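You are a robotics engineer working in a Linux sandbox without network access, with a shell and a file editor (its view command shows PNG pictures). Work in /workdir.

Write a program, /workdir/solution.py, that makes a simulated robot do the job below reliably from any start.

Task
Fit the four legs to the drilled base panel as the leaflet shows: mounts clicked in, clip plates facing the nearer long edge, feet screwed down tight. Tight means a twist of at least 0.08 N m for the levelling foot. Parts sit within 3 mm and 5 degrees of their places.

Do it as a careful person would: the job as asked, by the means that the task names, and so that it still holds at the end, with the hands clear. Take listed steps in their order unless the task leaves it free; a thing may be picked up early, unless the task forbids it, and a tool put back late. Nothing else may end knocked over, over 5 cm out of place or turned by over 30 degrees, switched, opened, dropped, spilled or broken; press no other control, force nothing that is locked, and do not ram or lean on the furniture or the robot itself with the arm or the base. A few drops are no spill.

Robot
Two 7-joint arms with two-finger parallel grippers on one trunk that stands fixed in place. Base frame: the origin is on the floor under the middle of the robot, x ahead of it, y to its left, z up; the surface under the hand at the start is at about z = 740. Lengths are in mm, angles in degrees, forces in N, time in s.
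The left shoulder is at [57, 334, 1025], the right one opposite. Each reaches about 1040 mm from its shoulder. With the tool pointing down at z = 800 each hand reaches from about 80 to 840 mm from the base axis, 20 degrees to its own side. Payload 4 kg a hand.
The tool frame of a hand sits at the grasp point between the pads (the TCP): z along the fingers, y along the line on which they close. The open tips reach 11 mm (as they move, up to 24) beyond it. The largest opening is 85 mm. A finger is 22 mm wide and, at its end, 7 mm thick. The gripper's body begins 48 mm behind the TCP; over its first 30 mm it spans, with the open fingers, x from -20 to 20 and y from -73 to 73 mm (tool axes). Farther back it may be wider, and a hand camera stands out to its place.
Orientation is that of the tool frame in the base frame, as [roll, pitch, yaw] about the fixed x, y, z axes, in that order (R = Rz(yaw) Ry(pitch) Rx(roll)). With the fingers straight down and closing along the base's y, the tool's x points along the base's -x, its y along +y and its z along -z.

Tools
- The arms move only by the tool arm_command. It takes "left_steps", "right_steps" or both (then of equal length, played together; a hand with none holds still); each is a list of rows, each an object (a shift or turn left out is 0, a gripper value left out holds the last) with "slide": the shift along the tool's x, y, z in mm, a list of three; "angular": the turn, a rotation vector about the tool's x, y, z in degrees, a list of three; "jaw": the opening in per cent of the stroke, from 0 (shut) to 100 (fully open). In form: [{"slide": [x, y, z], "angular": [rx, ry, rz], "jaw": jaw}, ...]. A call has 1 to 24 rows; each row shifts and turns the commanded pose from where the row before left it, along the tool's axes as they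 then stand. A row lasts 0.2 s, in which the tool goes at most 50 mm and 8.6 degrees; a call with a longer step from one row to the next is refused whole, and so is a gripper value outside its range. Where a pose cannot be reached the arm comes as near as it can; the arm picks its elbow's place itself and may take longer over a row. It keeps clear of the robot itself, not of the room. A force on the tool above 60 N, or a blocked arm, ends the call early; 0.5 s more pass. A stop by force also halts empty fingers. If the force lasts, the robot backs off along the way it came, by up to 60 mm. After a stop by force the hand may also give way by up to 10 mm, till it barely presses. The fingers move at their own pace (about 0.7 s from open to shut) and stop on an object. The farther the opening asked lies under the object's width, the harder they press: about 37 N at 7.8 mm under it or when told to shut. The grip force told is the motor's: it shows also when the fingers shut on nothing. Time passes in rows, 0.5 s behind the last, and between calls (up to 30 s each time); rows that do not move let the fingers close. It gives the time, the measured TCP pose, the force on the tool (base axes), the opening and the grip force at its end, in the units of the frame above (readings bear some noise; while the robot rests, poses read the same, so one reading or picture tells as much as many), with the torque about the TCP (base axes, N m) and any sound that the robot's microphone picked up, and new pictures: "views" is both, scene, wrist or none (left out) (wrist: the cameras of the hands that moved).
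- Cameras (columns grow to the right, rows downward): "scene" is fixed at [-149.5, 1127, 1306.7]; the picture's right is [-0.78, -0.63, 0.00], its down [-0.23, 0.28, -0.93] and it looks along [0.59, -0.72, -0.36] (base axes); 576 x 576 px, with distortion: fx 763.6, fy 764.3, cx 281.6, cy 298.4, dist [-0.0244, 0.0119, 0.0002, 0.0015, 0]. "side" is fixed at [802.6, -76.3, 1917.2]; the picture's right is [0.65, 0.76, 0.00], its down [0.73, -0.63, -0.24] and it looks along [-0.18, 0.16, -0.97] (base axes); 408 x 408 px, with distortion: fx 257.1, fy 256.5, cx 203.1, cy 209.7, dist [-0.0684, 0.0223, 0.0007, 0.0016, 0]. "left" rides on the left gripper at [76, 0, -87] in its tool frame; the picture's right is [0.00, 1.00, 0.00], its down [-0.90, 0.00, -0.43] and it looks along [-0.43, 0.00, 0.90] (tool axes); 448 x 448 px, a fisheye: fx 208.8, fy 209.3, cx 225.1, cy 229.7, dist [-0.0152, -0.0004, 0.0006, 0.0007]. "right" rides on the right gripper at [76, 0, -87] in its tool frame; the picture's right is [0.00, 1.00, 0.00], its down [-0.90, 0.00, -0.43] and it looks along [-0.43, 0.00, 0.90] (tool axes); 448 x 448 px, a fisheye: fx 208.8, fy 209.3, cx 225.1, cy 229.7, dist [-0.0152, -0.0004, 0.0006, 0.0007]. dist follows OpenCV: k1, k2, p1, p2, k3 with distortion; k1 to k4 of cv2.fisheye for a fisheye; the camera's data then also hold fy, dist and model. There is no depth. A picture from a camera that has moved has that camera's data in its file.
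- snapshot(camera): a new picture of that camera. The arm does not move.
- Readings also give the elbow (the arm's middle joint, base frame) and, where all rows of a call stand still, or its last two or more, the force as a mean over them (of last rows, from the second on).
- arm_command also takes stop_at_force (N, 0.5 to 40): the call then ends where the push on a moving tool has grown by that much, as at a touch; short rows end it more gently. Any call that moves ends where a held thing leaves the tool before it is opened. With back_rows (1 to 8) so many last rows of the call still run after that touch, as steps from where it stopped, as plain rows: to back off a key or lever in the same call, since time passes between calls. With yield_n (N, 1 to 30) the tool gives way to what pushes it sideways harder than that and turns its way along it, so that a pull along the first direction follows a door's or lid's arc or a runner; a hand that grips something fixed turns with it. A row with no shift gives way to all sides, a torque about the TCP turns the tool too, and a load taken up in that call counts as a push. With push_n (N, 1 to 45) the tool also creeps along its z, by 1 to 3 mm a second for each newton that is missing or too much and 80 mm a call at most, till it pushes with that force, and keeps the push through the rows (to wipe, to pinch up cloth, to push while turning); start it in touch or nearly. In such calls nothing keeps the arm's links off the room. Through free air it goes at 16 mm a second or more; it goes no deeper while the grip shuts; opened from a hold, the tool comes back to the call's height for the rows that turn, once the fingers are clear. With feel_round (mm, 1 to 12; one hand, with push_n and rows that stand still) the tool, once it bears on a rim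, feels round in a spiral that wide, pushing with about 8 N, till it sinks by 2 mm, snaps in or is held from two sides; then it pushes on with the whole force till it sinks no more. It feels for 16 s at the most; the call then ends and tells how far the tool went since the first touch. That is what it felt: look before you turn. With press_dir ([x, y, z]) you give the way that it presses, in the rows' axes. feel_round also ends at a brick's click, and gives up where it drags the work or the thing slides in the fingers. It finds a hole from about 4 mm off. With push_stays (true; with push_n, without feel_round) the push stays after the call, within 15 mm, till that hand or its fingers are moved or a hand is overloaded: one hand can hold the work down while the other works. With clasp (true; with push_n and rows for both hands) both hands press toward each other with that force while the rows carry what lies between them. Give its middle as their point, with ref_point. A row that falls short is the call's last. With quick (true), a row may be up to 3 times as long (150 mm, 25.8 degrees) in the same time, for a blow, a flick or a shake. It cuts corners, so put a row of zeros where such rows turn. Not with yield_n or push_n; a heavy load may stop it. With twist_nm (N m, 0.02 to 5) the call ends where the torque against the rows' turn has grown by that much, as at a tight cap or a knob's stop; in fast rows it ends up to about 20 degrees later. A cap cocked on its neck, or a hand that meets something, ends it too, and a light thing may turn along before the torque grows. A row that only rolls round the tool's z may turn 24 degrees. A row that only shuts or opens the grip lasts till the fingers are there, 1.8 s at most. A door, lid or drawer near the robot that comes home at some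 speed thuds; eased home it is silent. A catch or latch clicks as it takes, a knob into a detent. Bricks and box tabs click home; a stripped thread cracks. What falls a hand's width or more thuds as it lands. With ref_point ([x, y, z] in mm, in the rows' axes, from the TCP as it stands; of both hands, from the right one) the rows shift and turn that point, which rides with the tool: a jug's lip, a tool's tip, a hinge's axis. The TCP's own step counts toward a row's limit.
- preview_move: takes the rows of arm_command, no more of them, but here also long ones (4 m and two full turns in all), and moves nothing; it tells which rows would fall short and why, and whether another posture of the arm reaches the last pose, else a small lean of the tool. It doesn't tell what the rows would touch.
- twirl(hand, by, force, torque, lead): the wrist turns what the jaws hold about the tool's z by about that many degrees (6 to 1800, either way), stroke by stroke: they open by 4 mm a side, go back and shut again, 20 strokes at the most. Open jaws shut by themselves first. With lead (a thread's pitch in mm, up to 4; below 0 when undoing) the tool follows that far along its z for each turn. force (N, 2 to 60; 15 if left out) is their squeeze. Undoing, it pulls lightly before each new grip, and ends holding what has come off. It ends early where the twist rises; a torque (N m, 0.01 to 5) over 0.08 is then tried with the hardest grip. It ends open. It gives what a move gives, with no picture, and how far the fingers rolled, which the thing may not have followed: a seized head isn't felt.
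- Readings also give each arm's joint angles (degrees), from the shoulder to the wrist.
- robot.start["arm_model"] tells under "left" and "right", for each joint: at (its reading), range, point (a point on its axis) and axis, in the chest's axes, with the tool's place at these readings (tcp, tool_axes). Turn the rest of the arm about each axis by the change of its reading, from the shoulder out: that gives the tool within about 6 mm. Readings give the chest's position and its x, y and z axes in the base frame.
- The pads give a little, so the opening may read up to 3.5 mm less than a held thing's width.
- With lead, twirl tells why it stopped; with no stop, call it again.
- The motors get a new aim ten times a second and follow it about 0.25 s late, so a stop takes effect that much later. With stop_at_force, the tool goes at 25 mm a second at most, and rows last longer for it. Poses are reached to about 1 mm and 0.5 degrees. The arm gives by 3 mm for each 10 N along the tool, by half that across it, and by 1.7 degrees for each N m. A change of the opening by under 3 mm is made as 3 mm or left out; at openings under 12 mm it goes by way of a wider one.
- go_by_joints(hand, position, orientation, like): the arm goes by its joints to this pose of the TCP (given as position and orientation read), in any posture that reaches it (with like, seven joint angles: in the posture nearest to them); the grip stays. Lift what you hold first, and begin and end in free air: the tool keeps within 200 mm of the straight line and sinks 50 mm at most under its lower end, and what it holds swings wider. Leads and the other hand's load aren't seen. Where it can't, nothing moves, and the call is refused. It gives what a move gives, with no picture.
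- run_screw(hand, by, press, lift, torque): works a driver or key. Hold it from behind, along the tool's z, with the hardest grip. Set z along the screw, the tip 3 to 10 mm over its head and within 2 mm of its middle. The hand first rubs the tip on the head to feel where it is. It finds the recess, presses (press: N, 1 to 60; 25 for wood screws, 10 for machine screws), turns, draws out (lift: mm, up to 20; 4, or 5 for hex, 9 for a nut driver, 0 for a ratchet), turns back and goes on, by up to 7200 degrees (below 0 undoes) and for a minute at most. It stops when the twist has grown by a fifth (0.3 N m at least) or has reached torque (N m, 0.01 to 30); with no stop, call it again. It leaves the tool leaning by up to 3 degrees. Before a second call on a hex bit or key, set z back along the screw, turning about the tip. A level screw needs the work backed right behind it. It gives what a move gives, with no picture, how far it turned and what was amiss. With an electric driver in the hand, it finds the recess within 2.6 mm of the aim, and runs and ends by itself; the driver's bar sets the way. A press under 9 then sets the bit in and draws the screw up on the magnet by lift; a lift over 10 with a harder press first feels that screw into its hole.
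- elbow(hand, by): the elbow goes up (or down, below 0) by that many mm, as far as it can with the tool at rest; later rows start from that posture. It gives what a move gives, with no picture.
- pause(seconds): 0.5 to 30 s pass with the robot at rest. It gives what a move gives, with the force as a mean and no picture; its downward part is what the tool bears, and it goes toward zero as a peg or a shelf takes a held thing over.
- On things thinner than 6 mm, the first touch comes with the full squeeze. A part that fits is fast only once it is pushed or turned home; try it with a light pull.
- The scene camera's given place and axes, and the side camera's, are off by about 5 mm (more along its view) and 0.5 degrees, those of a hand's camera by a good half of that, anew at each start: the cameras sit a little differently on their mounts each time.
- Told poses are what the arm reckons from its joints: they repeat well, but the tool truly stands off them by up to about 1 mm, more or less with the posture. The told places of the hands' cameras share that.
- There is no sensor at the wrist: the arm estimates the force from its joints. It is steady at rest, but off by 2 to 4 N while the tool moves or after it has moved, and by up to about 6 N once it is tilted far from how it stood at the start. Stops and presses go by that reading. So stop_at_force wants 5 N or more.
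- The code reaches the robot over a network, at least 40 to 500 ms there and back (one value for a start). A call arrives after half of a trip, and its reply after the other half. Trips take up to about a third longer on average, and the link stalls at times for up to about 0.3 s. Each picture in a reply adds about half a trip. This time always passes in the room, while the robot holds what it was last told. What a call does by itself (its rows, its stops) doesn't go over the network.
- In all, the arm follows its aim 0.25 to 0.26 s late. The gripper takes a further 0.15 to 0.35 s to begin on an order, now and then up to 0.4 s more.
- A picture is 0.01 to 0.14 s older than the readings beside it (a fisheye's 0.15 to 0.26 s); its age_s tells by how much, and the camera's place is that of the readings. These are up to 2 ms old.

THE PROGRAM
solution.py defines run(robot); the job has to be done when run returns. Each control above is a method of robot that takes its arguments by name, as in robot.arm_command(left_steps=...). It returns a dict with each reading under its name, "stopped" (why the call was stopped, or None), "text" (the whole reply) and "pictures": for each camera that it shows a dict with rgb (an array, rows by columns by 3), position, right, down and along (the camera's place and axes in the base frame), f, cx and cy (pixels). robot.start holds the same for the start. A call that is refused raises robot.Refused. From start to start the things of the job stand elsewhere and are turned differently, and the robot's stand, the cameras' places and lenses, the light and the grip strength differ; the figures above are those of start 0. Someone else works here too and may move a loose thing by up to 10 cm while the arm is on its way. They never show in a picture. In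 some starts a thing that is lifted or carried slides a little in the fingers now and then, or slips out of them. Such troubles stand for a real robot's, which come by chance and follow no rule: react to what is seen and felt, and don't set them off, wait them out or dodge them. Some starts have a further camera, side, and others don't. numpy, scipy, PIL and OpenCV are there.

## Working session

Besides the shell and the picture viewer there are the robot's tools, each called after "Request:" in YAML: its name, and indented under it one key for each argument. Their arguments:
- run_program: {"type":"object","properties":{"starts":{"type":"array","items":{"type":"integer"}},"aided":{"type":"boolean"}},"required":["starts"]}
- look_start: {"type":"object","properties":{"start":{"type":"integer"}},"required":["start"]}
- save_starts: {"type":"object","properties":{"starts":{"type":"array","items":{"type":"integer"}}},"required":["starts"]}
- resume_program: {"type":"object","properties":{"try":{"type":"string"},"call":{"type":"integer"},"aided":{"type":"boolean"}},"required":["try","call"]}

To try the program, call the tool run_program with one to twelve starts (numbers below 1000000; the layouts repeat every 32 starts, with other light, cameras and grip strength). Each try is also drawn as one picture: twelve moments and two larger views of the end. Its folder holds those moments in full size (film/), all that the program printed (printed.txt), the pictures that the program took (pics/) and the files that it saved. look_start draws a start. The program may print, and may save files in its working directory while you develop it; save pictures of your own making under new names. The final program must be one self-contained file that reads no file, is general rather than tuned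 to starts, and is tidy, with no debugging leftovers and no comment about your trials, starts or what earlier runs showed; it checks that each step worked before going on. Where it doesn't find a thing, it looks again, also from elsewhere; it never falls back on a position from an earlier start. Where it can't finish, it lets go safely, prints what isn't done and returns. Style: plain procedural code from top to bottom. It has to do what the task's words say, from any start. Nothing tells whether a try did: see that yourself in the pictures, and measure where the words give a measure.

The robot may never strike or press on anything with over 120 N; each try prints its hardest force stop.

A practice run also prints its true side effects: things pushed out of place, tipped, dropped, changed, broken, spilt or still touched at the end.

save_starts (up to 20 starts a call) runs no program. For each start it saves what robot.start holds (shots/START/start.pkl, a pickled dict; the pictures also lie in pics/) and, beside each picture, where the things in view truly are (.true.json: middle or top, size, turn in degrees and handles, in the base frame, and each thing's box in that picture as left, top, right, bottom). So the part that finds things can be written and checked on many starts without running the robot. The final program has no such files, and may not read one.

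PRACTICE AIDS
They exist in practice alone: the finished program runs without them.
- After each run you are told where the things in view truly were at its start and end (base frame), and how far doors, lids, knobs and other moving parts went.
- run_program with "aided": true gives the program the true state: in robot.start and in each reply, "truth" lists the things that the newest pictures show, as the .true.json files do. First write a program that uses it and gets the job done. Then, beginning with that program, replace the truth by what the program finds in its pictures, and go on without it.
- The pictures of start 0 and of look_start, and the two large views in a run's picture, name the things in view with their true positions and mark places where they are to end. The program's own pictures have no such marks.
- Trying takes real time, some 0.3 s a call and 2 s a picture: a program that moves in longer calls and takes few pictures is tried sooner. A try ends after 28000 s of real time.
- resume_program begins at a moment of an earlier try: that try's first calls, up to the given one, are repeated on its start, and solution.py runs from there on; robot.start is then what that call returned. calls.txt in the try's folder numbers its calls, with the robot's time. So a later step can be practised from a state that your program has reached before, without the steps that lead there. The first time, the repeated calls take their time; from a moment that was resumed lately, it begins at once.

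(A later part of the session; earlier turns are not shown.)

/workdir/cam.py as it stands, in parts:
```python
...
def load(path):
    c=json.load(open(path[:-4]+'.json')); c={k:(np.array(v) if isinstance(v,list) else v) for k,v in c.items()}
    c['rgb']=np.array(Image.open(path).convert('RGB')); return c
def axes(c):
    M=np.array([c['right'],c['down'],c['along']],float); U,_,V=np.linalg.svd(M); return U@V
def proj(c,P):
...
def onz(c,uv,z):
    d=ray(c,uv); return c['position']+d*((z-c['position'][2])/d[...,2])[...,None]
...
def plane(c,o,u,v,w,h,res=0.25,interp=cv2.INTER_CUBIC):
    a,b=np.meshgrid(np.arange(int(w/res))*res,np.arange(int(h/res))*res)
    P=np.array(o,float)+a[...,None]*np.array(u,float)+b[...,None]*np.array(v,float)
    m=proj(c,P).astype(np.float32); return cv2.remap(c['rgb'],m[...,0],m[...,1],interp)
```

```bash
cd /workdir; ls . runs runs/005_start0; cat > t3.py <<'EOF'
from cam import *
import pickle
from scipy.spatial.transform import Rotation as Rot
from scipy.optimize import least_squares
L=pickle.load(open('runs/005_start0/log.pkl','rb'))
def holes(c,z=758,res=0.5):
    o=np.array([430,-260,z]); im=plane(c,o,[1,0,0],[0,1,0],380,560,res,cv2.INTER_LINEAR)
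    g=im.astype(np.float32).mean(2)
    bg=cv2.morphologyEx(cv2.GaussianBlur(g,(0,0),1.5),cv2.MORPH_CLOSE,cv2.getStructuringElement(cv2.MORPH_ELLIPSE,(31,31)))
    d=1-g/np.maximum(bg,1)
    n,l,st,ce=cv2.connectedComponentsWithStats((d>0.2).astype(np.uint8))
    out=[]
    for i in range(1,n):
        x,y,w,h,a=st[i]
        if 80<a<400 and a>0.65*w*h and max(w,h)<1.5*min(w,h) and bg[y+h//2,x+w//2]>120:
            sl=(slice(max(y-5,0),y+h+5),slice(max(x-5,0),x+w+5))
            wt=np.clip((d[sl]-0.1)/0.25,0,1); yy,xx=np.mgrid[sl][:,:wt.shape[0],:wt.shape[1]]
            out.append([o[0]+res*(wt*xx).sum()/wt.sum(),o[1]+res*(wt*yy).sum()/wt.sum(),z,np.sqrt(wt.sum()/np.pi)*res*2])
    return np.array(out)
def corr(c,p):
    A=axes(c); B=Rot.from_rotvec(p[3:6]).as_matrix()@A
    return dict(c,position=c['position']+p[:3]@A,right=B[0],down=B[1],along=B[2])
def model(q):
    P=np.array([[a*q[3]+b*q[5],c*q[4]+d*q[6]] for a in(-1,1) for b in(-1,1) for c in(-1,1) for d in(-1,1)])
    R=np.array([[np.cos(q[2]),-np.sin(q[2])],[np.sin(q[2]),np.cos(q[2])]])
    return np.c_[P@R.T+q[:2],np.full(16,q[7])]
res={}
for h in ('right','left'):
    q0=np.array([603,20,0,87,153.5,17,27,758.]); obs=[]
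    for d in L:
        if d['hand']==h and d['tag']=='cal':
            H=holes(d['pic']); M=model(q0); ids=[];uv=[]
            for k in H:
                e=np.linalg.norm(M-k[:3],axis=1)
                if e.min()<12 and np.linalg.norm(k[:3]-d['pic']['position'])<330: ids.append(e.argmin()); uv.append(proj(d['pic'],k[:3]))
            obs.append((d['pic'],ids,np.array(uv)))
    def f(x): return np.concatenate([(proj(corr(c,x[:6]),model(x[6:])[i])-uv).ravel() for c,i,uv in obs])
    r=least_squares(f,np.r_[np.zeros(6),q0],loss='soft_l1',f_scale=0.5,x_scale='jac')
    print(h,r.x[:3].round(2),np.degrees(r.x[3:6]).round(2),r.x[6:].round(3),np.sqrt(np.mean(r.fun**2)))
    res[h]=r.x
    for c,i,uv in obs:
        e=onz(corr(c,r.x[:6]),uv,r.x[-1])-model(r.x[6:])[i]
        print(len(i),e.mean(0)[:2].round(2),e.std(0)[:2].round(2))
    print(H[:,3].round(1))
pickle.dump(res,open('cal0.pkl','wb'))
EOF
python3 t3.py
```

```text
.:
cam.py
lib0.py
mont.py
pics
runs
shots
solution.py
start0
t1.py
t2.py
v

runs:
003_start0
004_start0
005_start0

runs/005_start0:
calls.txt
film
film.png
log.pkl
pics
printed.txt
solution.py
right [ 0.88 -0.21  1.32] [-0.08 -0.23  0.09] [ 6.04609e+02  2.34500e+01 -1.00000e-03  8.79290e+01  1.54985e+02
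  1.70080e+01  2.70150e+01  7.55707e+02] 0.17389829090744385
12 [-0.06  0.03] [0.28 0.49]
10 [0.09 0.12] [0.18 0.25]
12 [0.05 0.14] [0.14 0.05]
8 [-0.11  0.09] [0.11 0.11]
9 [-0.1  -0.05] [0.12 0.07]
8 [ 0.3  -0.01] [0.19 0.06]
10 [0.09 0.04] [0.21 0.37]
8 [-0.07 -0.35] [0.24 0.16]
9 [-0.05  0.02] [0.14 0.13]
8 [-0.25  0.03] [0.13 0.24]
5 [-0.18  0.01] [0.07 0.16]
[ 7.1  7.2  8.9  8.5  8.8  8.9  7.8  9.4  9.   7.6  8.8 10.6  8.4  8.7
  8.7  8.8  9.2  8.5  8.6  8.7]
left [ 1.45 -1.98  2.89] [ 0.17 -0.1   0.05] [ 6.03283e+02  2.52620e+01 -2.00000e-03  8.79740e+01  1.54842e+02
  1.70020e+01  2.69950e+01  7.55430e+02] 0.1608944582929288
12 [-0.06  0.14] [0.19 0.21]
8 [0.12 0.14] [0.2  0.11]
13 [0.18 0.05] [0.11 0.14]
8 [0.01 0.09] [0.08 0.11]
10 [-0.13 -0.17] [0.19 0.23]
8 [-0.16  0.22] [0.22 0.07]
10 [ 0.27 -0.08] [0.31 0.18]
8 [-0.2  -0.18] [0.29 0.15]
9 [ 0.12 -0.2 ] [0.19 0.29]
8 [ 0.2  -0.02] [0.15 0.17]
5 [-0.06 -0.08] [0.08 0.2 ]
[4.8 7.7 8.3 7.2 7.6 6.8 8.4 7.8 8.4 6.7 8.5 8.7 8.3 8.6 8.5 8.9 8.6 6.7]
```

```bash
cd /workdir; cat >> cam.py <<'EOF'
from scipy.spatial.transform import Rotation as Rot
def corr(c,p):
    A=axes(c); B=Rot.from_rotvec(p[3:6]).as_matrix()@A
    return dict(c,position=c['position']+p[:3]@A,right=B[0],down=B[1],along=B[2])
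def grid(im,res,step=10,o=0):
    im=im.copy()
    for k in np.arange(o,im.shape[1]*res,step): im[::4,min(int(round(k/res)),im.shape[1]-1)]=(0,255,255)
    for k in np.arange(o,im.shape[0]*res,step): im[min(int(round(k/res)),im.shape[0]-1),::4]=(0,255,255)
    return im
def gam(im,g=0.6): return (255*(im/255.)**g).astype(np.uint8)
EOF
cat > t4.py <<'EOF'
from cam import *
import pickle
cal=pickle.load(open('cal0.pkl','rb'))['right']
P='runs/004_start0/pics/'
def top(f,x,y,yaw,z):
    c=corr(load(P+f+'_right.png'),cal); a=np.radians(yaw); u=np.array([np.cos(a),np.sin(a),0]); v=np.array([np.sin(a),-np.cos(a),0])
    return grid(gam(plane(c,np.array([x,y,z])-40*u-40*v,u,v,80,80,1/6)),1/6)
def side(f,x,y):
    c=corr(load(P+f+'_right.png'),cal); d=np.array([x,y,0])-c['position']*[1,1,0]; d/=np.linalg.norm(d); u=np.array([d[1],-d[0],0])
    return grid(gam(plane(c,np.array([x,y,830])-40*u,u,[0,0,-1],80,100,1/6)),1/6)
r1=np.hstack([top('046',592,-258,81,774),top('046',592,-258,81,754),top('051',484,-354,-98,756),top('048',581,-355,111,756)])
r2=np.hstack([top('042',697,-253,-13,825),top('032',556,-448,0,770),top('048',672,-357,0,770),top('025',482,-257,-60,740)])
r3=np.hstack([side('036',789,-480),side('034',789,-480),side('029',556,-448),side('025',482,-257)])
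Image.fromarray(np.vstack([r1,r2,r3])).save('v/a.png')
EOF
python3 t4.py
```

```text
(no output)
```

View /workdir/v/a.png

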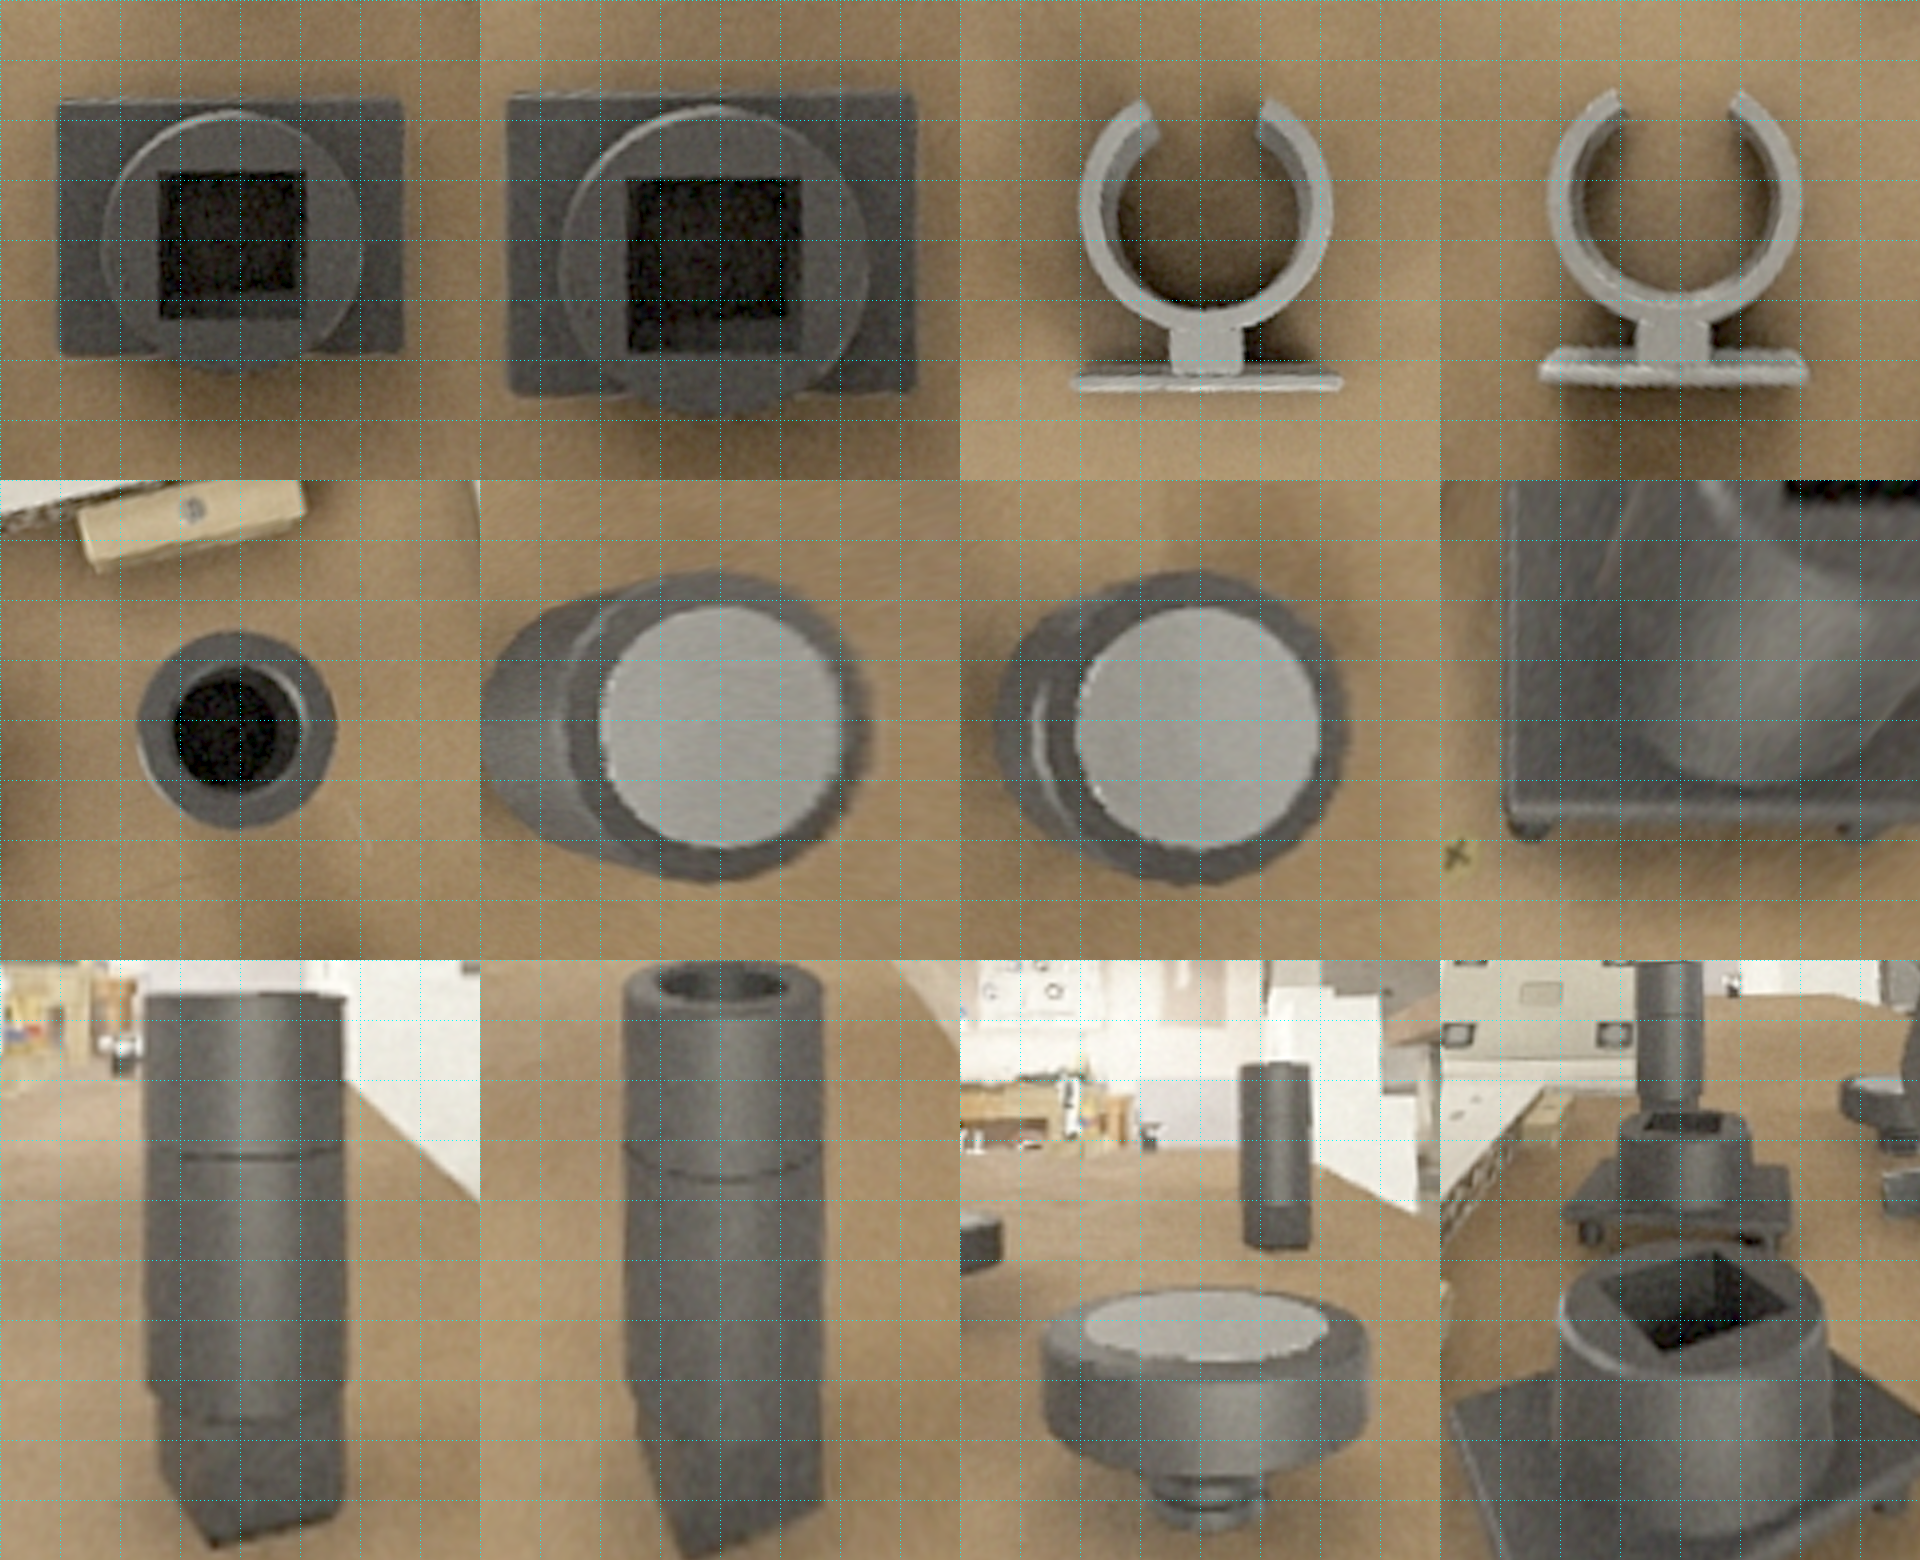

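```bash
cd /workdir; cat > vis.py <<'EOF'
import cv2
import numpy as np
from scipy.optimize import least_squares
from scipy.spatial.transform import Rotation

# ---------------------------------------------------------------- geometry

def turn(vector):
    """Rotation matrix of a rotation vector given in degrees."""
    return Rotation.from_rotvec(np.asarray(vector, float), degrees=True).as_matrix()


def frame(position=(0, 0, 0), rotation=np.eye(3)):
    T = np.eye(4)
    T[:3, :3], T[:3, 3] = rotation, position
    return T


def upright(x, y, z, yaw=0.0):
    return frame((x, y, z), turn((0, 0, yaw)))


def apply(T, points):
    return np.asarray(points, float) @ T[:3, :3].T + T[:3, 3]


def unit(v):
    return v / (np.linalg.norm(v, axis=-1, keepdims=True) + 1e-12)


def heading(T):
    return np.degrees(np.arctan2(T[1, 0] - T[0, 1], T[0, 0] + T[1, 1]))


def lean(T):
    return np.degrees(np.arccos(np.clip(T[2, 2], -1, 1)))


def wrap(angle, period=360.0):
    return (angle + period / 2) % period - period / 2


def disc(radius, x=0.0, y=0.0, corners=32):
    a = np.arange(corners) * 2 * np.pi / corners
    return np.c_[x + radius * np.cos(a), y + radius * np.sin(a)]


def oblong(x0, x1, y0, y1):
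    return np.array([[x0, y0], [x1, y0], [x1, y1], [x0, y1]], float)


def prism(outline, z0, z1):
    """A convex solid: its corners, its faces (normal, offset) and its edges with the two faces they join."""
    k = len(outline)
    i = np.arange(k)
    j = (i + 1) % k
    corners = np.r_[np.c_[outline, np.full(k, z0)], np.c_[outline, np.full(k, z1)]]
    side = unit(np.cross(corners[j] - corners[i], [0, 0, 1]))
    normals = np.r_[side, [[0, 0, -1], [0, 0, 1]]]
    offsets = np.r_[(side * corners[:k]).sum(1), -z0, z1]
    edges = np.r_[np.c_[i, j, i, np.full(k, k)], np.c_[i + k, j + k, i, np.full(k, k + 1)], np.c_[j, j + k, i, j]]
    return {"corners": corners, "normals": normals, "offsets": offsets, "edges": edges}


def ring(inner, outer, start, end, z0, z1, pieces=16):
    a = np.radians(np.linspace(start, end, pieces + 1))
    d = np.c_[np.cos(a), np.sin(a)]
    return [prism(np.array([inner * d[i], outer * d[i], outer * d[i + 1], inner * d[i + 1]]), z0, z1)
            for i in range(pieces)]


def make_parts(m=(35,26,8,12,22,12.3), t=(12,20,17,10.6), f=(27,14,29,20,10), c=(17.5,21.2,35,28,31,23,6)):
  return {
    "mount": {"solids": [prism(oblong(-m[0], m[0], -m[1], m[1]), m[2], m[3]), prism(disc(m[4]), m[3], 34)]
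              + [prism(disc(3.2, x, y, 8), 0, 8) for x in (-27, 27) for y in (-17, 17)],
              "mark": (oblong(-m[5], m[5], -m[5], m[5]), 34, 1), "height": 34, "period": 180},
    "tube": {"solids": [prism(oblong(-t[0], t[0], -t[0], t[0]), 0, t[1]), prism(disc(t[2]), t[1], 85)],
             "mark": (disc(t[3]), 84, 1), "height": 85, "period": 90},
    "foot": {"solids": [prism(disc(f[0]), f[1], f[2]), prism(disc(f[4], corners=16), 0, f[1])],
             "mark": (disc(f[3]), 30, -1), "height": 30, "period": 0},
    "clip": {"solids": ring(c[0], c[1], c[2] - 180, 180 - c[2], 0, 16)
             + [prism(oblong(20, c[3], -c[6], c[6]), 0, 16), prism(oblong(c[3], c[4], -c[5], c[5]), 0, 16)],
             "mark": None, "height": 16, "period": 360},
  }
PARTS = make_parts()

# ---------------------------------------------------------------- cameras

def camera(picture, mounting=np.zeros(6)):
    """A hand camera's picture with its pose, corrected by how the camera sits on its mount."""
    u, _, v = np.linalg.svd(np.array([picture["right"], picture["down"], picture["along"]], float).T)
    T = frame(picture["position"], u @ v) @ frame(mounting[:3], turn(mounting[3:]))
    return dict(picture, T=T, eye=T[:3, 3])


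def project(cam, points):
    q = (np.asarray(points, float) - cam["eye"]) @ cam["T"][:3, :3]
    r = np.hypot(q[..., 0], q[..., 1]) + 1e-9
    t = np.arctan2(r, q[..., 2])
    k = cam["dist"]
    s = t * (1 + t ** 2 * (k[0] + t ** 2 * (k[1] + t ** 2 * (k[2] + t ** 2 * k[3])))) / r
    return np.stack([cam["cx"] + cam["f"] * q[..., 0] * s, cam["cy"] + cam["fy"] * q[..., 1] * s], -1)


def sample(cam, image, points):
    uv = project(cam, points).astype(np.float32)
    return cv2.remap(image, uv[..., 0], uv[..., 1], cv2.INTER_CUBIC)


def blocked(solids, T, eye, points):
    """Which sight lines from the eye through these points meet one of the solids placed at T."""
    back = np.linalg.inv(T)
    o = apply(back, eye)
    d = apply(back, points) - o
    hit = np.zeros(len(points), bool)
    for s in solids:
        rate = d @ s["normals"].T
        t = (s["offsets"] - s["normals"] @ o) / np.where(np.abs(rate) < 1e-9, 1e-9, rate)
        hit |= np.where(rate < 0, t, 0).max(1) < np.where(rate >= 0, t, np.inf).min(1)
    return hit


def along_edges(a, b, middle, eye, spacing=1.5):
    """Points spread along the edges a-b, each with the direction across its edge and away from middle."""
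    counts = np.maximum(1, np.round(np.linalg.norm(b - a, axis=1) / spacing)).astype(int)
    k = np.repeat(np.arange(len(a)), counts)
    share = (np.arange(len(k)) - (np.cumsum(counts) - counts)[k] + 0.5) / counts[k]
    points = a[k] + share[:, None] * (b - a)[k]
    across = np.cross((b - a)[k], unit(points - eye))
    seen = np.linalg.norm(across, axis=1) / np.linalg.norm(b - a, axis=1)[k]
    across = unit(across)
    return points, across * np.sign(((points - middle) * across).sum(1))[:, None], seen


def contour(kind, T, eye):
    """Points on a part's outline and on the mark on its top; sign is 0 on the outline."""
    part, out = PARTS[kind], []
    own_eye = apply(np.linalg.inv(T), eye)
    for s in part["solids"]:
        front = s["normals"] @ own_eye > s["offsets"]
        e = s["edges"][front[s["edges"][:, 2]] != front[s["edges"][:, 3]]]
        c = apply(T, s["corners"])
        out.append(along_edges(c[e[:, 0]], c[e[:, 1]], c.mean(0), eye))
    points, across, seen = (np.concatenate(v) for v in zip(*out))
    keep = ~blocked(part["solids"], T, eye, points + 0.2 * across) & ~blocked(part["solids"], T, eye, points + 2.0 * across)
    points, across, seen, sign = points[keep], across[keep], seen[keep], np.zeros(keep.sum())
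    if part["mark"] and unit(own_eye - (0, 0, part["height"]))[2] > 0.3:
        outline, z, bright = part["mark"]
        c = apply(T, np.c_[outline, np.full(len(outline), z)])
        p, n, w = along_edges(c, np.roll(c, -1, 0), c.mean(0), eye)
        points, across, seen, sign = np.r_[points, p], np.r_[across, n], np.r_[seen, w], np.r_[sign, np.full(len(p), bright)]
    return points, across, seen, sign
EOF
cat > t5.py <<'EOF'
import vis, pickle, sys
from vis import *
from PIL import Image
L=pickle.load(open('runs/005_start0/log.pkl','rb'))
cal=pickle.load(open('cal0.pkl','rb'))['right']
mt=np.r_[cal[:3],-np.degrees(cal[3:6])]
KIND={'leg mount':'mount','leg tube':'tube','kickboard clip':'clip','levelling foot':'foot'}
def feats(cam):
    im=cam['rgb'].astype(np.float32); im=im*(190/np.array([200,192,180.],np.float32))
    im=cv2.GaussianBlur(im,(0,0),0.6)
    return np.dstack([im.mean(2),im[...,0]-im[...,2]])
def measure(kind,T,cam,reach):
    p,n,w,sg=contour(kind,T,cam['eye'])
    s=np.arange(-reach-0.5,reach+0.51,0.25)
    prof=sample(cam,cam['feat'],p[:,None]+s[None,:,None]*n[:,None])
    d=prof[:,4:]-prof[:,:-4]; s=s[2:-2]
    sc=np.where(sg[:,None]==0,1.5*d[...,1]+(0 if kind=='clip' else 1)*d[...,0],sg[:,None]*d[...,0]*1.5)
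    i=np.clip(sc.argmax(1),1,len(s)-2); k=np.arange(len(p)); a,b,c=sc[k,i-1],sc[k,i],sc[k,i+1]
    ok=(b>=a)&(b>=c)&(b>8)
    off=s[i]+0.25*0.5*(a-c)/np.minimum(a-2*b+c,-1e-6)
    return p[ok],n[ok],off[ok],w[ok],sg[ok],b[ok]
def fit(kind,T,cams,free=(0,1,2,5)):
    for reach in (4,3,2,1.5,1.5,1.5):
        p,n,off,w,sg,b=(np.concatenate(v) for v in zip(*[measure(kind,T,c,reach) for c in cams]))
        J=np.c_[n,np.radians(np.cross(p-T[:3,3],n))][:,free]; x=np.zeros(len(free))
        for it in range(6):
            r=off-J@x; ww=w/(1+(r/(reach/4))**2); x=np.linalg.solve(J.T@(J*ww[:,None])+1e-2*np.eye(len(free)),J.T@(ww*off))
        d=np.zeros(6); d[list(free)]=x
        T=frame(T[:3,3]+d[:3],turn(d[3:])@T[:3,:3])
    return T,np.mean(np.log(1+(r/0.4)**2)),np.median(r)
G={}
for d in L:
    if d['tag']!='cal':
        c=camera(d['pic'],mt); c['feat']=feats(c); G.setdefault(str(d['tag']),[d['tag']]).append(c)
ims=[]
for t,*cams in G.values():
    k=KIND[t['name']]; T=upright(*t['centre'][:2],740,t['yaw']+(90 if k=='clip' else 0))
    if t['centre'][0]==672: T=upright(663,-439,740)
    if k=='clip':
        best=None
        for a in (0,90,180,270):
            r=fit(k,upright(*t['centre'][:2],740,t['yaw']+a)@frame((-6,0,0)),cams)
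            if best is None or r[1]<best[1]: best=r
        T=best[0]
    T,c,m=fit(k,T,cams); print(k,t['centre'],t['yaw'],T[:3,3].round(2),heading(T).round(1),round(c,3),round(m,2),[heading(fit(k,T,[c],(0,1,5))[0]).round(1) for c in cams])
    row=[]
    for c in cams[:2]:
        p,n,off,w,sg,b=measure(k,T,c,1.5); uv0=project(c,apply(T,[0,0,PARTS[k]['height']/2])); Z=4
        M=np.array([[Z,0,200-Z*uv0[0]],[0,Z,200-Z*uv0[1]]]); im=cv2.warpAffine((255*(c['rgb']/255.)**.6).astype(np.uint8),M,(400,400),flags=cv2.INTER_CUBIC)
        for q in project(c,p): cv2.circle(im,tuple(np.round(M@np.r_[q,1]).astype(int)),1,(0,255,0),-1)
        for q in project(c,p+off[:,None]*n): cv2.circle(im,tuple(np.round(M@np.r_[q,1]).astype(int)),1,(255,0,0),-1)
        row.append(im)
    ims.append(np.vstack(row))
Image.fromarray(np.hstack([ims[i] for i in (0,1,3,4)])).save('v/a.png')
EOF
time python3 t5.py
```

```text
clip [484.0, -354.0, 748.0] -98.0 [ 489.26 -355.87  740.25] 87.4 0.509 -0.02 [np.float64(85.7), np.float64(96.5), np.float64(91.5), np.float64(85.8)]
tube [697.0, -253.0, 782.0] -13.0 [ 696.5  -254.93  739.6 ] -15.1 0.706 -0.24 [np.float64(-15.0), np.float64(-12.5), np.float64(-12.0), np.float64(-12.5)]
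clip [581.0, -355.0, 748.0] 111.0 [ 574.5  -358.37  740.17] 20.3 0.617 -0.09 [np.float64(20.9), np.float64(20.1), np.float64(20.7), np.float64(19.7)]
mount [482.0, -257.0, 757.0] -60.0 [ 482.04 -258.55  739.7 ] -60.6 0.791 -0.32 [np.float64(-60.6), np.float64(-61.4), np.float64(-59.9), np.float64(-60.3)]
foot [556.0, -448.0, 755.0] -114.0 [ 555.07 -449.46  740.03] -115.2 0.744 -0.24 [np.float64(-115.5), np.float64(-117.6), np.float64(-116.4), np.float64(-116.2)]
mount [592.0, -258.0, 757.0] 81.0 [ 591.91 -259.85  739.45] 81.4 0.853 -0.34 [np.float64(81.8), np.float64(82.3), np.float64(81.3), np.float64(81.0)]
foot [672.0, -357.0, 755.0] -117.0 [ 662.32 -440.55  740.09] -1.1 0.603 -0.15 [np.float64(0.5), np.float64(-2.9), np.float64(-2.7), np.float64(-0.9)]
real	0m2.893s
user	0m2.793s
sys	0m0.217s
```

View /workdir/v/a.png

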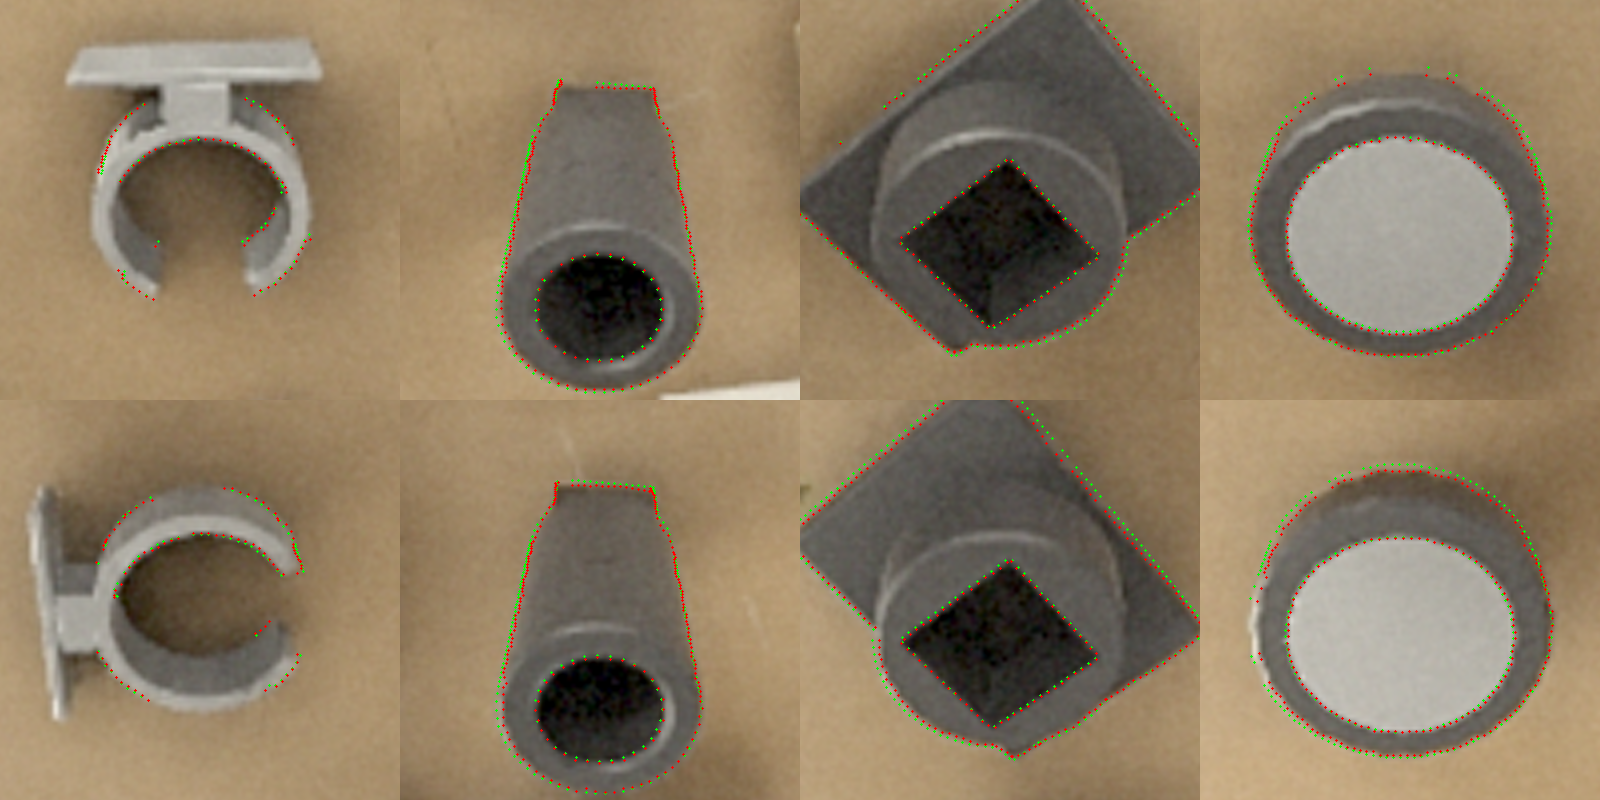

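```bash
cd /workdir; python3 - <<'EOF'
s=open('t5.py').read()
s=s[:s.index("ims=[]")]+'''
dims={'m':[35,26,8,12,22,12.3],'t':[12,20,17,10.6],'f':[27,14,29,20,10],'c':[17.5,21.2,35,28,31,23,6]}
items={}
for t,*cams in G.values():
    k=KIND[t['name']]; T=upright(*t['centre'][:2],740,t['yaw'])
    if t['centre'][0]==672: T=upright(663,-439,740)
    if k=='clip': T=upright(*t['centre'][:2],740,t['yaw']-90)@frame((-6.7,0,0))
    T[1,3]-=1.5; T[2,3]=739.7
    items.setdefault(k,[]).append([fit(k,T,cams,(0,1,5))[0],cams])
def cost(k):
    vis.PARTS.update(make_parts(**dims)); c=[]
    for T,cams in items[k]:
        for cam in cams:
            p,n,off,w,sg,b=measure(k,T,cam,1.5); c.append(np.sum(w*np.log(1+(off/0.4)**2))/w.sum())
    return np.mean(c)
for k in items:
    D=dims[k[0]]
    for rep in range(4):
        best=cost(k)
        for i in range(len(D)):
            for st in (0.5,-0.5,0.15,-0.15):
                st*= 4 if (k,i)==('clip',2) else 1
                for _ in range(6):
                    D[i]+=st; c=cost(k)
                    if c<best-1e-3: best=c
                    else: D[i]-=st; break
        cost(k)
        for it in items[k]: it[0]=fit(k,it[0],it[1],(0,1,5))[0]
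    print(k,np.round(D,2),best)
    for T,cams in items[k]: print('  ',T[:3,3].round(2),round(heading(T),1),[(np.round(fit(k,T,[c],(0,1,5))[0][:2,3]-T[:2,3],1).tolist(),round(float(heading(fit(k,T,[c],(0,1,5))[0])),1)) for c in cams])
'''
open('t6.py','w').write(s)
EOF
time python3 t6.py
```

```text
clip [17.5  21.35 45.6  28.35 30.85 22.65  6.65] 0.47197027640972566
   [ 489.41 -355.93  739.7 ] 172.2 [([0.2, 0.1], 172.4), ([0.0, -0.1], 172.0), ([-0.1, -0.2], 172.0), ([-0.4, 0.3], 172.4)]
   [ 574.49 -358.38  739.7 ] 20.6 [([0.3, 0.0], 20.4), ([0.1, -0.3], 20.8), ([-0.2, 0.1], 20.8), ([-0.2, 0.2], 20.4)]
tube [11.   19.65 16.65 10.75] 0.4767320321550814
   [ 696.57 -254.98  739.7 ] -11.7 [([-0.0, 0.4], -11.7), ([0.2, -0.1], -13.7), ([-0.3, -0.4], -13.1), ([-0.2, -0.0], -12.1)]
mount [34.5  25.5   9.8  12.5  21.35 12.3 ] 0.42286067465286004
   [ 481.96 -258.64  739.7 ] -60.1 [([-0.0, 0.1], -60.0), ([0.1, -0.1], -60.4), ([-0.2, -0.1], -60.1), ([0.2, 0.4], -60.3)]
   [ 591.82 -259.77  739.7 ] 81.3 [([-0.0, 0.1], 81.2), ([0.4, -0.1], 81.7), ([-0.3, -0.1], 81.4), ([-0.0, 0.2], 81.3)]
foot [26.5   9.7  29.5  20.15 10.  ] 0.5389622670767682
   [ 555.2  -449.47  739.7 ] -116.7 [([0.4, -0.1], -118.0), ([0.2, -0.2], -115.8), ([-0.6, -0.1], -118.3), ([-0.3, 0.4], -119.8)]
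   [ 662.43 -440.75  739.7 ] -1.6 [([0.4, -0.2], -1.0), ([0.2, -0.2], -1.8), ([-0.4, -0.4], -4.2), ([-0.2, 0.4], -1.1)]
real	0m11.252s
user	0m11.319s
sys	0m0.080s
```

```bash
cd /workdir; python3 - <<'EOF'
s=open('vis.py').read()
i=s.index('def make_parts'); j=s.index('# ---------------------------------------------------------------- cameras')
s=s[:i]+'''# Each part upright on its own base: its solids, and the mark on its top (outline, height, +1 if darker inside).
PARTS = {
    "mount": {"solids": [prism(oblong(-34.6, 34.6, -25.6, 25.6), 9, 12.7), prism(disc(21.5), 12.7, 34)]
              + [prism(disc(3.0, x, y, 8), 0, 9) for x in (-27, 27) for y in (-17, 17)],
              "mark": (oblong(-12.3, 12.3, -12.3, 12.3), 34, 1), "height": 34, "period": 180},
    "tube": {"solids": [prism(oblong(-11.4, 11.4, -11.4, 11.4), 0, 20), prism(disc(16.7), 20, 85)],
             "mark": (disc(10.75), 84, 1), "height": 85, "period": 90},
    "foot": {"solids": [prism(disc(26.5), 10.5, 29.3), prism(disc(9.5, corners=16), 0, 10.5)],
             "mark": (disc(20.1), 30, -1), "height": 30, "period": 0},
    "clip": {"solids": ring(17.5, 21.3, -140, 140, 0, 16)
             + [prism(oblong(20, 28.3, -6.5, 6.5), 0, 16), prism(oblong(28.3, 30.9, -22.7, 22.7), 0, 16)],
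             "mark": None, "height": 16, "period": 360},
}

'''+s[j:]
s+='''

def tones(cam, white):
    """Brightness and warmth (red less blue) of a picture, scaled so that the panel's white is 200."""
    image = cv2.GaussianBlur(cam["rgb"].astype(np.float32) * (200 / np.asarray(white, np.float32)), (0, 0), 0.6)
    return np.dstack([image.mean(2), image[..., 0] - image[..., 2]])


def finger_tip(gap):
    """How far the finger tips reach beyond the TCP at this opening."""
    return np.sqrt(57.15 ** 2 - (gap / 2 - 5) ** 2) - 32.1


def hand_solids(gap):
    """The gripper in its tool frame, a little enlarged: what it hides from its camera."""
    tip, g = finger_tip(gap), gap / 2
    solids = [prism(oblong(-38, 38, -45, 45), -90, -52)]
    for a, b, x, z0, z1 in ((g - 3, g + 10, 14, tip - 22, tip + 3), (g - 3, g + 16, 15, tip - 40, tip - 22),
                            (g - 5, g + 34, 21, tip - 56, tip - 38), (g / 2 - 3, g + 34, 21, -56, tip - 56)):
        solids += [prism(oblong(-x, x, a, b), z0, z1), prism(oblong(-x, x, -b, -a), z0, z1)]
    return solids


def find_edges(kind, T, cam, reach, others):
    """How far the edges in the picture lie from those of the part at T."""
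    points, across, seen, sign = contour(kind, T, cam["eye"])
    keep = np.linalg.norm(project(cam, points) - (cam["cx"], cam["cy"]), axis=1) < 208
    for solids, place in [(hand_solids(cam["gap"]), cam["tool"])] + others:
        keep &= ~blocked(solids, place, cam["eye"], points + across)
    points, across, seen, sign = points[keep], across[keep], seen[keep], sign[keep]
    if not len(points):
        return points, across, seen, seen, seen
    steps = np.arange(-reach - 0.75, reach + 0.76, 0.25)
    profile = sample(cam, cam["tones"], points[:, None] + steps[None, :, None] * across[:, None])
    rise, steps = profile[:, 4:] - profile[:, :-4], steps[2:-2]
    on_white = profile[:, -1:, 1] < 0.15 * profile[:, -1:, 0]
    by_brightness = on_white if kind == "clip" else 1.0
    score = np.where(sign[:, None] == 0, 1.5 * rise[..., 1] + by_brightness * rise[..., 0], 1.5 * sign[:, None] * rise[..., 0])
    k, i = np.arange(len(points)), np.clip(score.argmax(1), 1, len(steps) - 2)
    a, b, c = score[k, i - 1], score[k, i], score[k, i + 1]
    found = (b >= a) & (b >= c) & (b > 6)
    offset = np.where(found, steps[i] + 0.125 * (a - c) / np.minimum(a - 2 * b + c, -1e-6), 0)
    return points, across, offset, seen, found


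def fit_part(kind, T, cams, spread, others=(), reaches=(5, 4, 3, 2, 1.5, 1.5, 1.5)):
    """Moves the part at T onto its edges in the pictures; spread: how far it may be off (mm, degrees).
    Gives the pose and the share of its edges that were found where they should be."""
    start, centre = T, (0, 0, PARTS[kind]["height"] / 2)
    stiffness = 1 / np.r_[spread, 0.2] ** 2
    swell = 0.0
    for reach in reaches:
        points, across, offset, seen, found = (np.concatenate(v) for v in zip(
            *[find_edges(kind, T, cam, reach, list(others)) for cam in cams]))
        if found.sum() < 12:
            return start, 0.0
        middle = apply(T, centre)
        gone = np.r_[middle - apply(start, centre), Rotation.from_matrix(T[:3, :3] @ start[:3, :3].T).as_rotvec(degrees=True), 0]
        J = np.c_[across, np.radians(np.cross(points - middle, across)), np.ones(len(points))]
        x = np.r_[np.zeros(6), swell]
        for _ in range(6):
            miss = offset - J @ x
            w = 2.0 * seen * found / (1 + (miss / (reach / 4)) ** 2)
            x = np.linalg.solve(J.T @ (J * w[:, None]) + np.diag(stiffness), J.T @ (w * offset) - stiffness * gone)
        swell = x[6]
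        T = frame(middle + x[:3], turn(x[3:6])) @ frame(-middle) @ T
    return T, float(np.sum(seen * found * (np.abs(miss) < 0.8)) / seen.sum())

# ---------------------------------------------------------------- the panel

PEGS = np.array([[x, y, 0] for x in (-17, 17) for y in (-27, 27)], float)


def find_spots(cam, centre, half, z, step=0.5):
    """Round dark spots of a drill hole's size on white, on the level z: their places and the white around them."""
    x, y = np.meshgrid(np.arange(-half[0], half[0], step) + centre[0], np.arange(-half[1], half[1], step) + centre[1])
    rgb = sample(cam, cam["rgb"], np.dstack([x, y, np.full(x.shape, z)])).astype(np.float32)
    grey = rgb.mean(2)
    size = int(16 / step) | 1
    around = cv2.morphologyEx(cv2.GaussianBlur(grey, (0, 0), 0.8 / step), cv2.MORPH_CLOSE, np.ones((size, size), np.uint8))
    dark = 1 - grey / np.maximum(around, 1)
    count, _, stats, _ = cv2.connectedComponentsWithStats((dark > 0.2).astype(np.uint8))
    spots, whites, m = [], [], int(2.5 / step)
    for left, top, w, h, area in stats[1:count]:
        if not (18 < area * step ** 2 < 110 and area > 0.6 * w * h and max(w, h) < 1.7 * min(w, h)) or min(left, top) < m:
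            continue
        box = np.s_[top - m:top + h + m, left - m:left + w + m]
        rim = np.concatenate([rgb[box][0], rgb[box][-1], rgb[box][:, 0], rgb[box][:, -1]])
        white = np.median(rim, 0)
        if white.min() < 80 or white[2] < 0.68 * white[0] or rim.mean(1).min() < 0.75 * white.mean():
            continue
        weight = np.clip((dark[box] - 0.1) / 0.25, 0, 1)
        spots.append([np.sum(weight * x[box]) / weight.sum(), np.sum(weight * y[box]) / weight.sum(), z])
        whites.append(white)
    return np.array(spots).reshape(-1, 3), np.array(whites).reshape(-1, 3)


def leg_places(panel):
    """The four legs' frames on the panel (x, y, z, yaw, half spacing in x and in y)."""
    return [upright(*panel[:4]) @ frame((i * panel[4], j * panel[5], 0)) for i in (-1, 1) for j in (-1, 1)]


def panel_holes(panel):
    return np.concatenate([apply(place, PEGS) for place in leg_places(panel)])


def calibrate(shots, panel):
    """How the camera sits on its mount and where the panel lies, from pictures of the holes."""
    seen, whites = [], []
    for shot in shots:
        cam = camera(shot)
        spots, white = find_spots(cam, panel[:2], (panel[4] + 45, panel[5] + 55), panel[2])
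        if len(spots):
            distance = np.linalg.norm(spots[:, None] - panel_holes(panel), axis=2)
            good = (distance.min(1) < 14) & (np.linalg.norm(spots - cam["eye"], axis=1) < 320)
            seen.append((shot, distance.argmin(1)[good], project(cam, spots[good])))
            whites.append(white[good])

    def misses(x):
        holes = panel_holes(x[6:])
        return np.concatenate([(project(camera(s, x[:6]), holes[i]) - uv).ravel() for s, i, uv in seen]
                              + [0.3 * x[:6] / (3, 3, 3, 0.4, 0.4, 0.4)])
    fit = least_squares(misses, np.r_[np.zeros(6), panel], loss="soft_l1", f_scale=0.4)
    return fit.x[:6], fit.x[6:], np.median(np.concatenate(whites), 0), np.sqrt(np.mean(fit.fun ** 2)), len(fit.fun) // 2
'''
open('vis.py','w').write(s)
open('mot.py','w').write('''
# ---------------------------------------------------------------- moving

HANDS = ("left", "right")
SIDE = {"left": 1, "right": -1}
DOWN = np.diag([-1.0, 1.0, -1.0])
state = {}
mounting = {h: np.zeros(6) for h in HANDS}
white = {h: np.array([200, 195, 185.]) for h in HANDS}
LOG = []
def note(reply):
    state.update({k: v for k, v in reply.items() if k != "pictures"})
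    return reply

def tool_pose(hand):
    return frame(state[hand + "_position"], Rotation.from_euler("xyz", state[hand + "_orientation"], degrees=True).as_matrix())

def pointing(position, yaw, tilt=(0, 0, 0)):
    return frame(position, turn(tilt) @ turn((0, 0, yaw)) @ DOWN)

def yaw_and_tilt(T, near):
    axis = np.cross((0, 0, -1), T[:3, 2])
    tilt = unit(axis) * np.degrees(np.arctan2(np.linalg.norm(axis), -T[2, 2]))
    return near + wrap(heading(turn(-tilt) @ T[:3, :3] @ DOWN) - near), tilt

def bearing(hand, position):
    return np.degrees(np.arctan2(position[1] - 334 * SIDE[hand], position[0] - 57))

def wrist_yaw(hand):
    T = tool_pose(hand)
    return yaw_and_tilt(T, bearing(hand, T[:3, 3]) + SIDE[hand] * (155 - state[hand + "_joint angles"][6]) / 0.9)[0]

def rows_to(hand, goal, yaw=None, step=45.0, via=None):
    T = tool_pose(hand) if via is None else via
    yaw0, tilt0 = yaw_and_tilt(T, wrist_yaw(hand))
    yaw1, tilt1 = yaw_and_tilt(goal, yaw0 if yaw is None else yaw)
    p0, p1 = T[:3, 3], goal[:3, 3]
    count = int(np.ceil(max(np.linalg.norm(p1 - p0) / step, (abs(yaw1 - yaw0) + np.linalg.norm(tilt1 - tilt0)) / 8.4, 1)))
    rows = []
    for s in np.arange(1, count + 1) / count:
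        ahead = pointing(p0 + s * (p1 - p0), yaw0 + s * (yaw1 - yaw0), tilt0 + s * (tilt1 - tilt0))
        change = np.linalg.inv(T) @ ahead
        rows.append({"slide": change[:3, 3].tolist(), "angular": Rotation.from_matrix(change[:3, :3]).as_rotvec(degrees=True).tolist()})
        T = ahead
    return rows

def brief(hand, r, tag):
    extra = [l for l in r['text'].split('\\n') if not l.startswith(('left_','right_','time','chest','left j','right j','truth'))]
    print(tag, state['time'], state[hand+'_position'], state[hand+'_orientation'], 'F',state[hand+'_wrist_force'],'M',state[hand+'_ft_torque'],'gap',state[hand+'_finger_gap'],state[hand+'_finger_force'], r['stopped'], extra)

def play(robot, hand, rows, tag=None, **options):
    for i in range(0, len(rows), 24):
        reply = note(robot.arm_command(**{hand + "_steps": rows[i:i + 24]}, **options))
        if reply["stopped"]:
            break
    if tag or reply["stopped"]: brief(hand, reply, tag)
    return reply

def move(robot, hand, goal, yaw=None, step=45.0, jaw=None, **options):
    rows = rows_to(hand, goal, yaw, step)
    if jaw is not None:
        rows[0]["jaw"] = jaw / 0.85
    return play(robot, hand, rows + [{}] * 2, **options)

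def look(robot, hand, tag=None):
    shot = dict(note(robot.snapshot(camera=hand))["pictures"][hand], tool=tool_pose(hand), gap=state[hand + "_finger_gap"])
    cam = camera(shot, mounting[hand])
    LOG.append(dict(shot, hand=hand, tag=tag, mounting=mounting[hand], white=white[hand]))
    return dict(cam, tones=tones(cam, white[hand]))
''')
open('exp.py','w').write('''
import pickle
def show(T): return f"{T[:3,3].round(2).tolist()} yaw {heading(T):.2f} tilt {np.degrees(T[:2,2]).round(2).tolist()}"
ON_TABLE=(10,10,0.3,0.1,0.1,20)
def setup(robot,h):
    sg=SIDE[h]; shots=[]
    for p,yaw,t in (((600,20+sg*60,880),0,0),((530,20+sg*150,820),90,0),((530,20+sg*150,820),180,0),((600,20+sg*100,850),270,0),((660,20+sg*120,860),180,25),((660,20+sg*120,860),10,25)):
        move(robot,h,pointing(p,sg*yaw,(0,-t,0)),sg*yaw); shots.append(look(robot,h,'cal'))
    r=calibrate(shots,np.array([604,24,756,0,88,155.])); print(r)
    mounting[h],panel,white[h]=r[:3]
    return panel
def pick(robot,h,kind,T,yaw,tipz,opening):
    p=T[:3,3]
    move(robot,h,pointing((p[0],p[1],900),yaw),yaw,jaw=85)
    move(robot,h,pointing((p[0],p[1],740+PARTS[kind]['height']+40),yaw),yaw)
    c=look(robot,h,('table',kind)); T,q=fit_part(kind,T,[c],ON_TABLE); print(kind,show(T),q)
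    w={'mount':44,'tube':34,'foot':54,'clip':42}[kind]
    move(robot,h,pointing(apply(T,(0,0,tipz+finger_tip(w))),yaw),jaw=opening,step=15,tag='at')
    before=np.linalg.inv(tool_pose(h))@T
    play(robot,h,[{'jaw':0}],tag='grip')
    G=np.linalg.inv(tool_pose(h))@T; G[1,3]=0
    move(robot,h,frame((0,0,910-tool_pose(h)[2,3]))@tool_pose(h),step=25,tag='lift')
    return G
def held(robot,h,kind,G):
    c=look(robot,h,('held',kind,G)); T,q=fit_part(kind,c['tool']@G,[c],(3,3,0.5,1,1,3)); G2=np.linalg.inv(c['tool'])@T
    print('held',kind,show(frame(rotation=DOWN)@G),'->',show(frame(rotation=DOWN)@G2),q); return G2
def run(robot):
    note(robot.start); h='right'
    move(robot,'left',pointing((480,450,1050),10))
    panel=setup(robot,h); z0=panel[2]-16
    legs=leg_places(panel)
    for (x,y,a),leg,yaw,yaw2 in (((482,-258,-60),legs[0],-150,-180),((592,-259,81),legs[2],-9,0)):
        G=pick(robot,h,'mount',upright(x,y,z0,a),yaw,15,62)
        goal=leg@upright(0,0,0,90)
        if abs(wrap(yaw_and_tilt(goal@np.linalg.inv(G),0)[0]-yaw2))>90: goal=leg@upright(0,0,0,-90)
        at=lambda dz: frame((0,0,dz))@goal@np.linalg.inv(G)
        move(robot,h,at(100),yaw2); move(robot,h,at(15),step=20,tag='hover')
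        G=held(robot,h,'mount',G)
        move(robot,h,at(4),tag='near')
        print(show(tool_pose(h)@G),show(goal))
        move(robot,h,at(-12),step=1.5,stop_at_force=8,tag='touch'); print(show(tool_pose(h)@G))
        look(robot,h)
        play(robot,h,[{}]*8,push_n=30,feel_round=3,tag='feel'); print(show(tool_pose(h)@G))
        look(robot,h)
        play(robot,h,[{}]*8,push_n=45,tag='push'); print(show(tool_pose(h)@G))
        play(robot,h,[{'slide':[0,0,-1]}]*8,stop_at_force=6,tag='pull'); print(show(tool_pose(h)@G))
        play(robot,h,[{'jaw':75}],tag='open')
        move(robot,h,at(35),jaw=85)
        c=look(robot,h); T,q=fit_part('mount',frame((0,0,-8))@goal,[c],(1,1,5,1,1,3)); print('after',show(T),q)
        move(robot,h,at(120))
    pickle.dump(LOG,open('log.pkl','wb'))
''')
EOF
cat vis.py mot.py exp.py > solution.py
```

```text
(no output)
```

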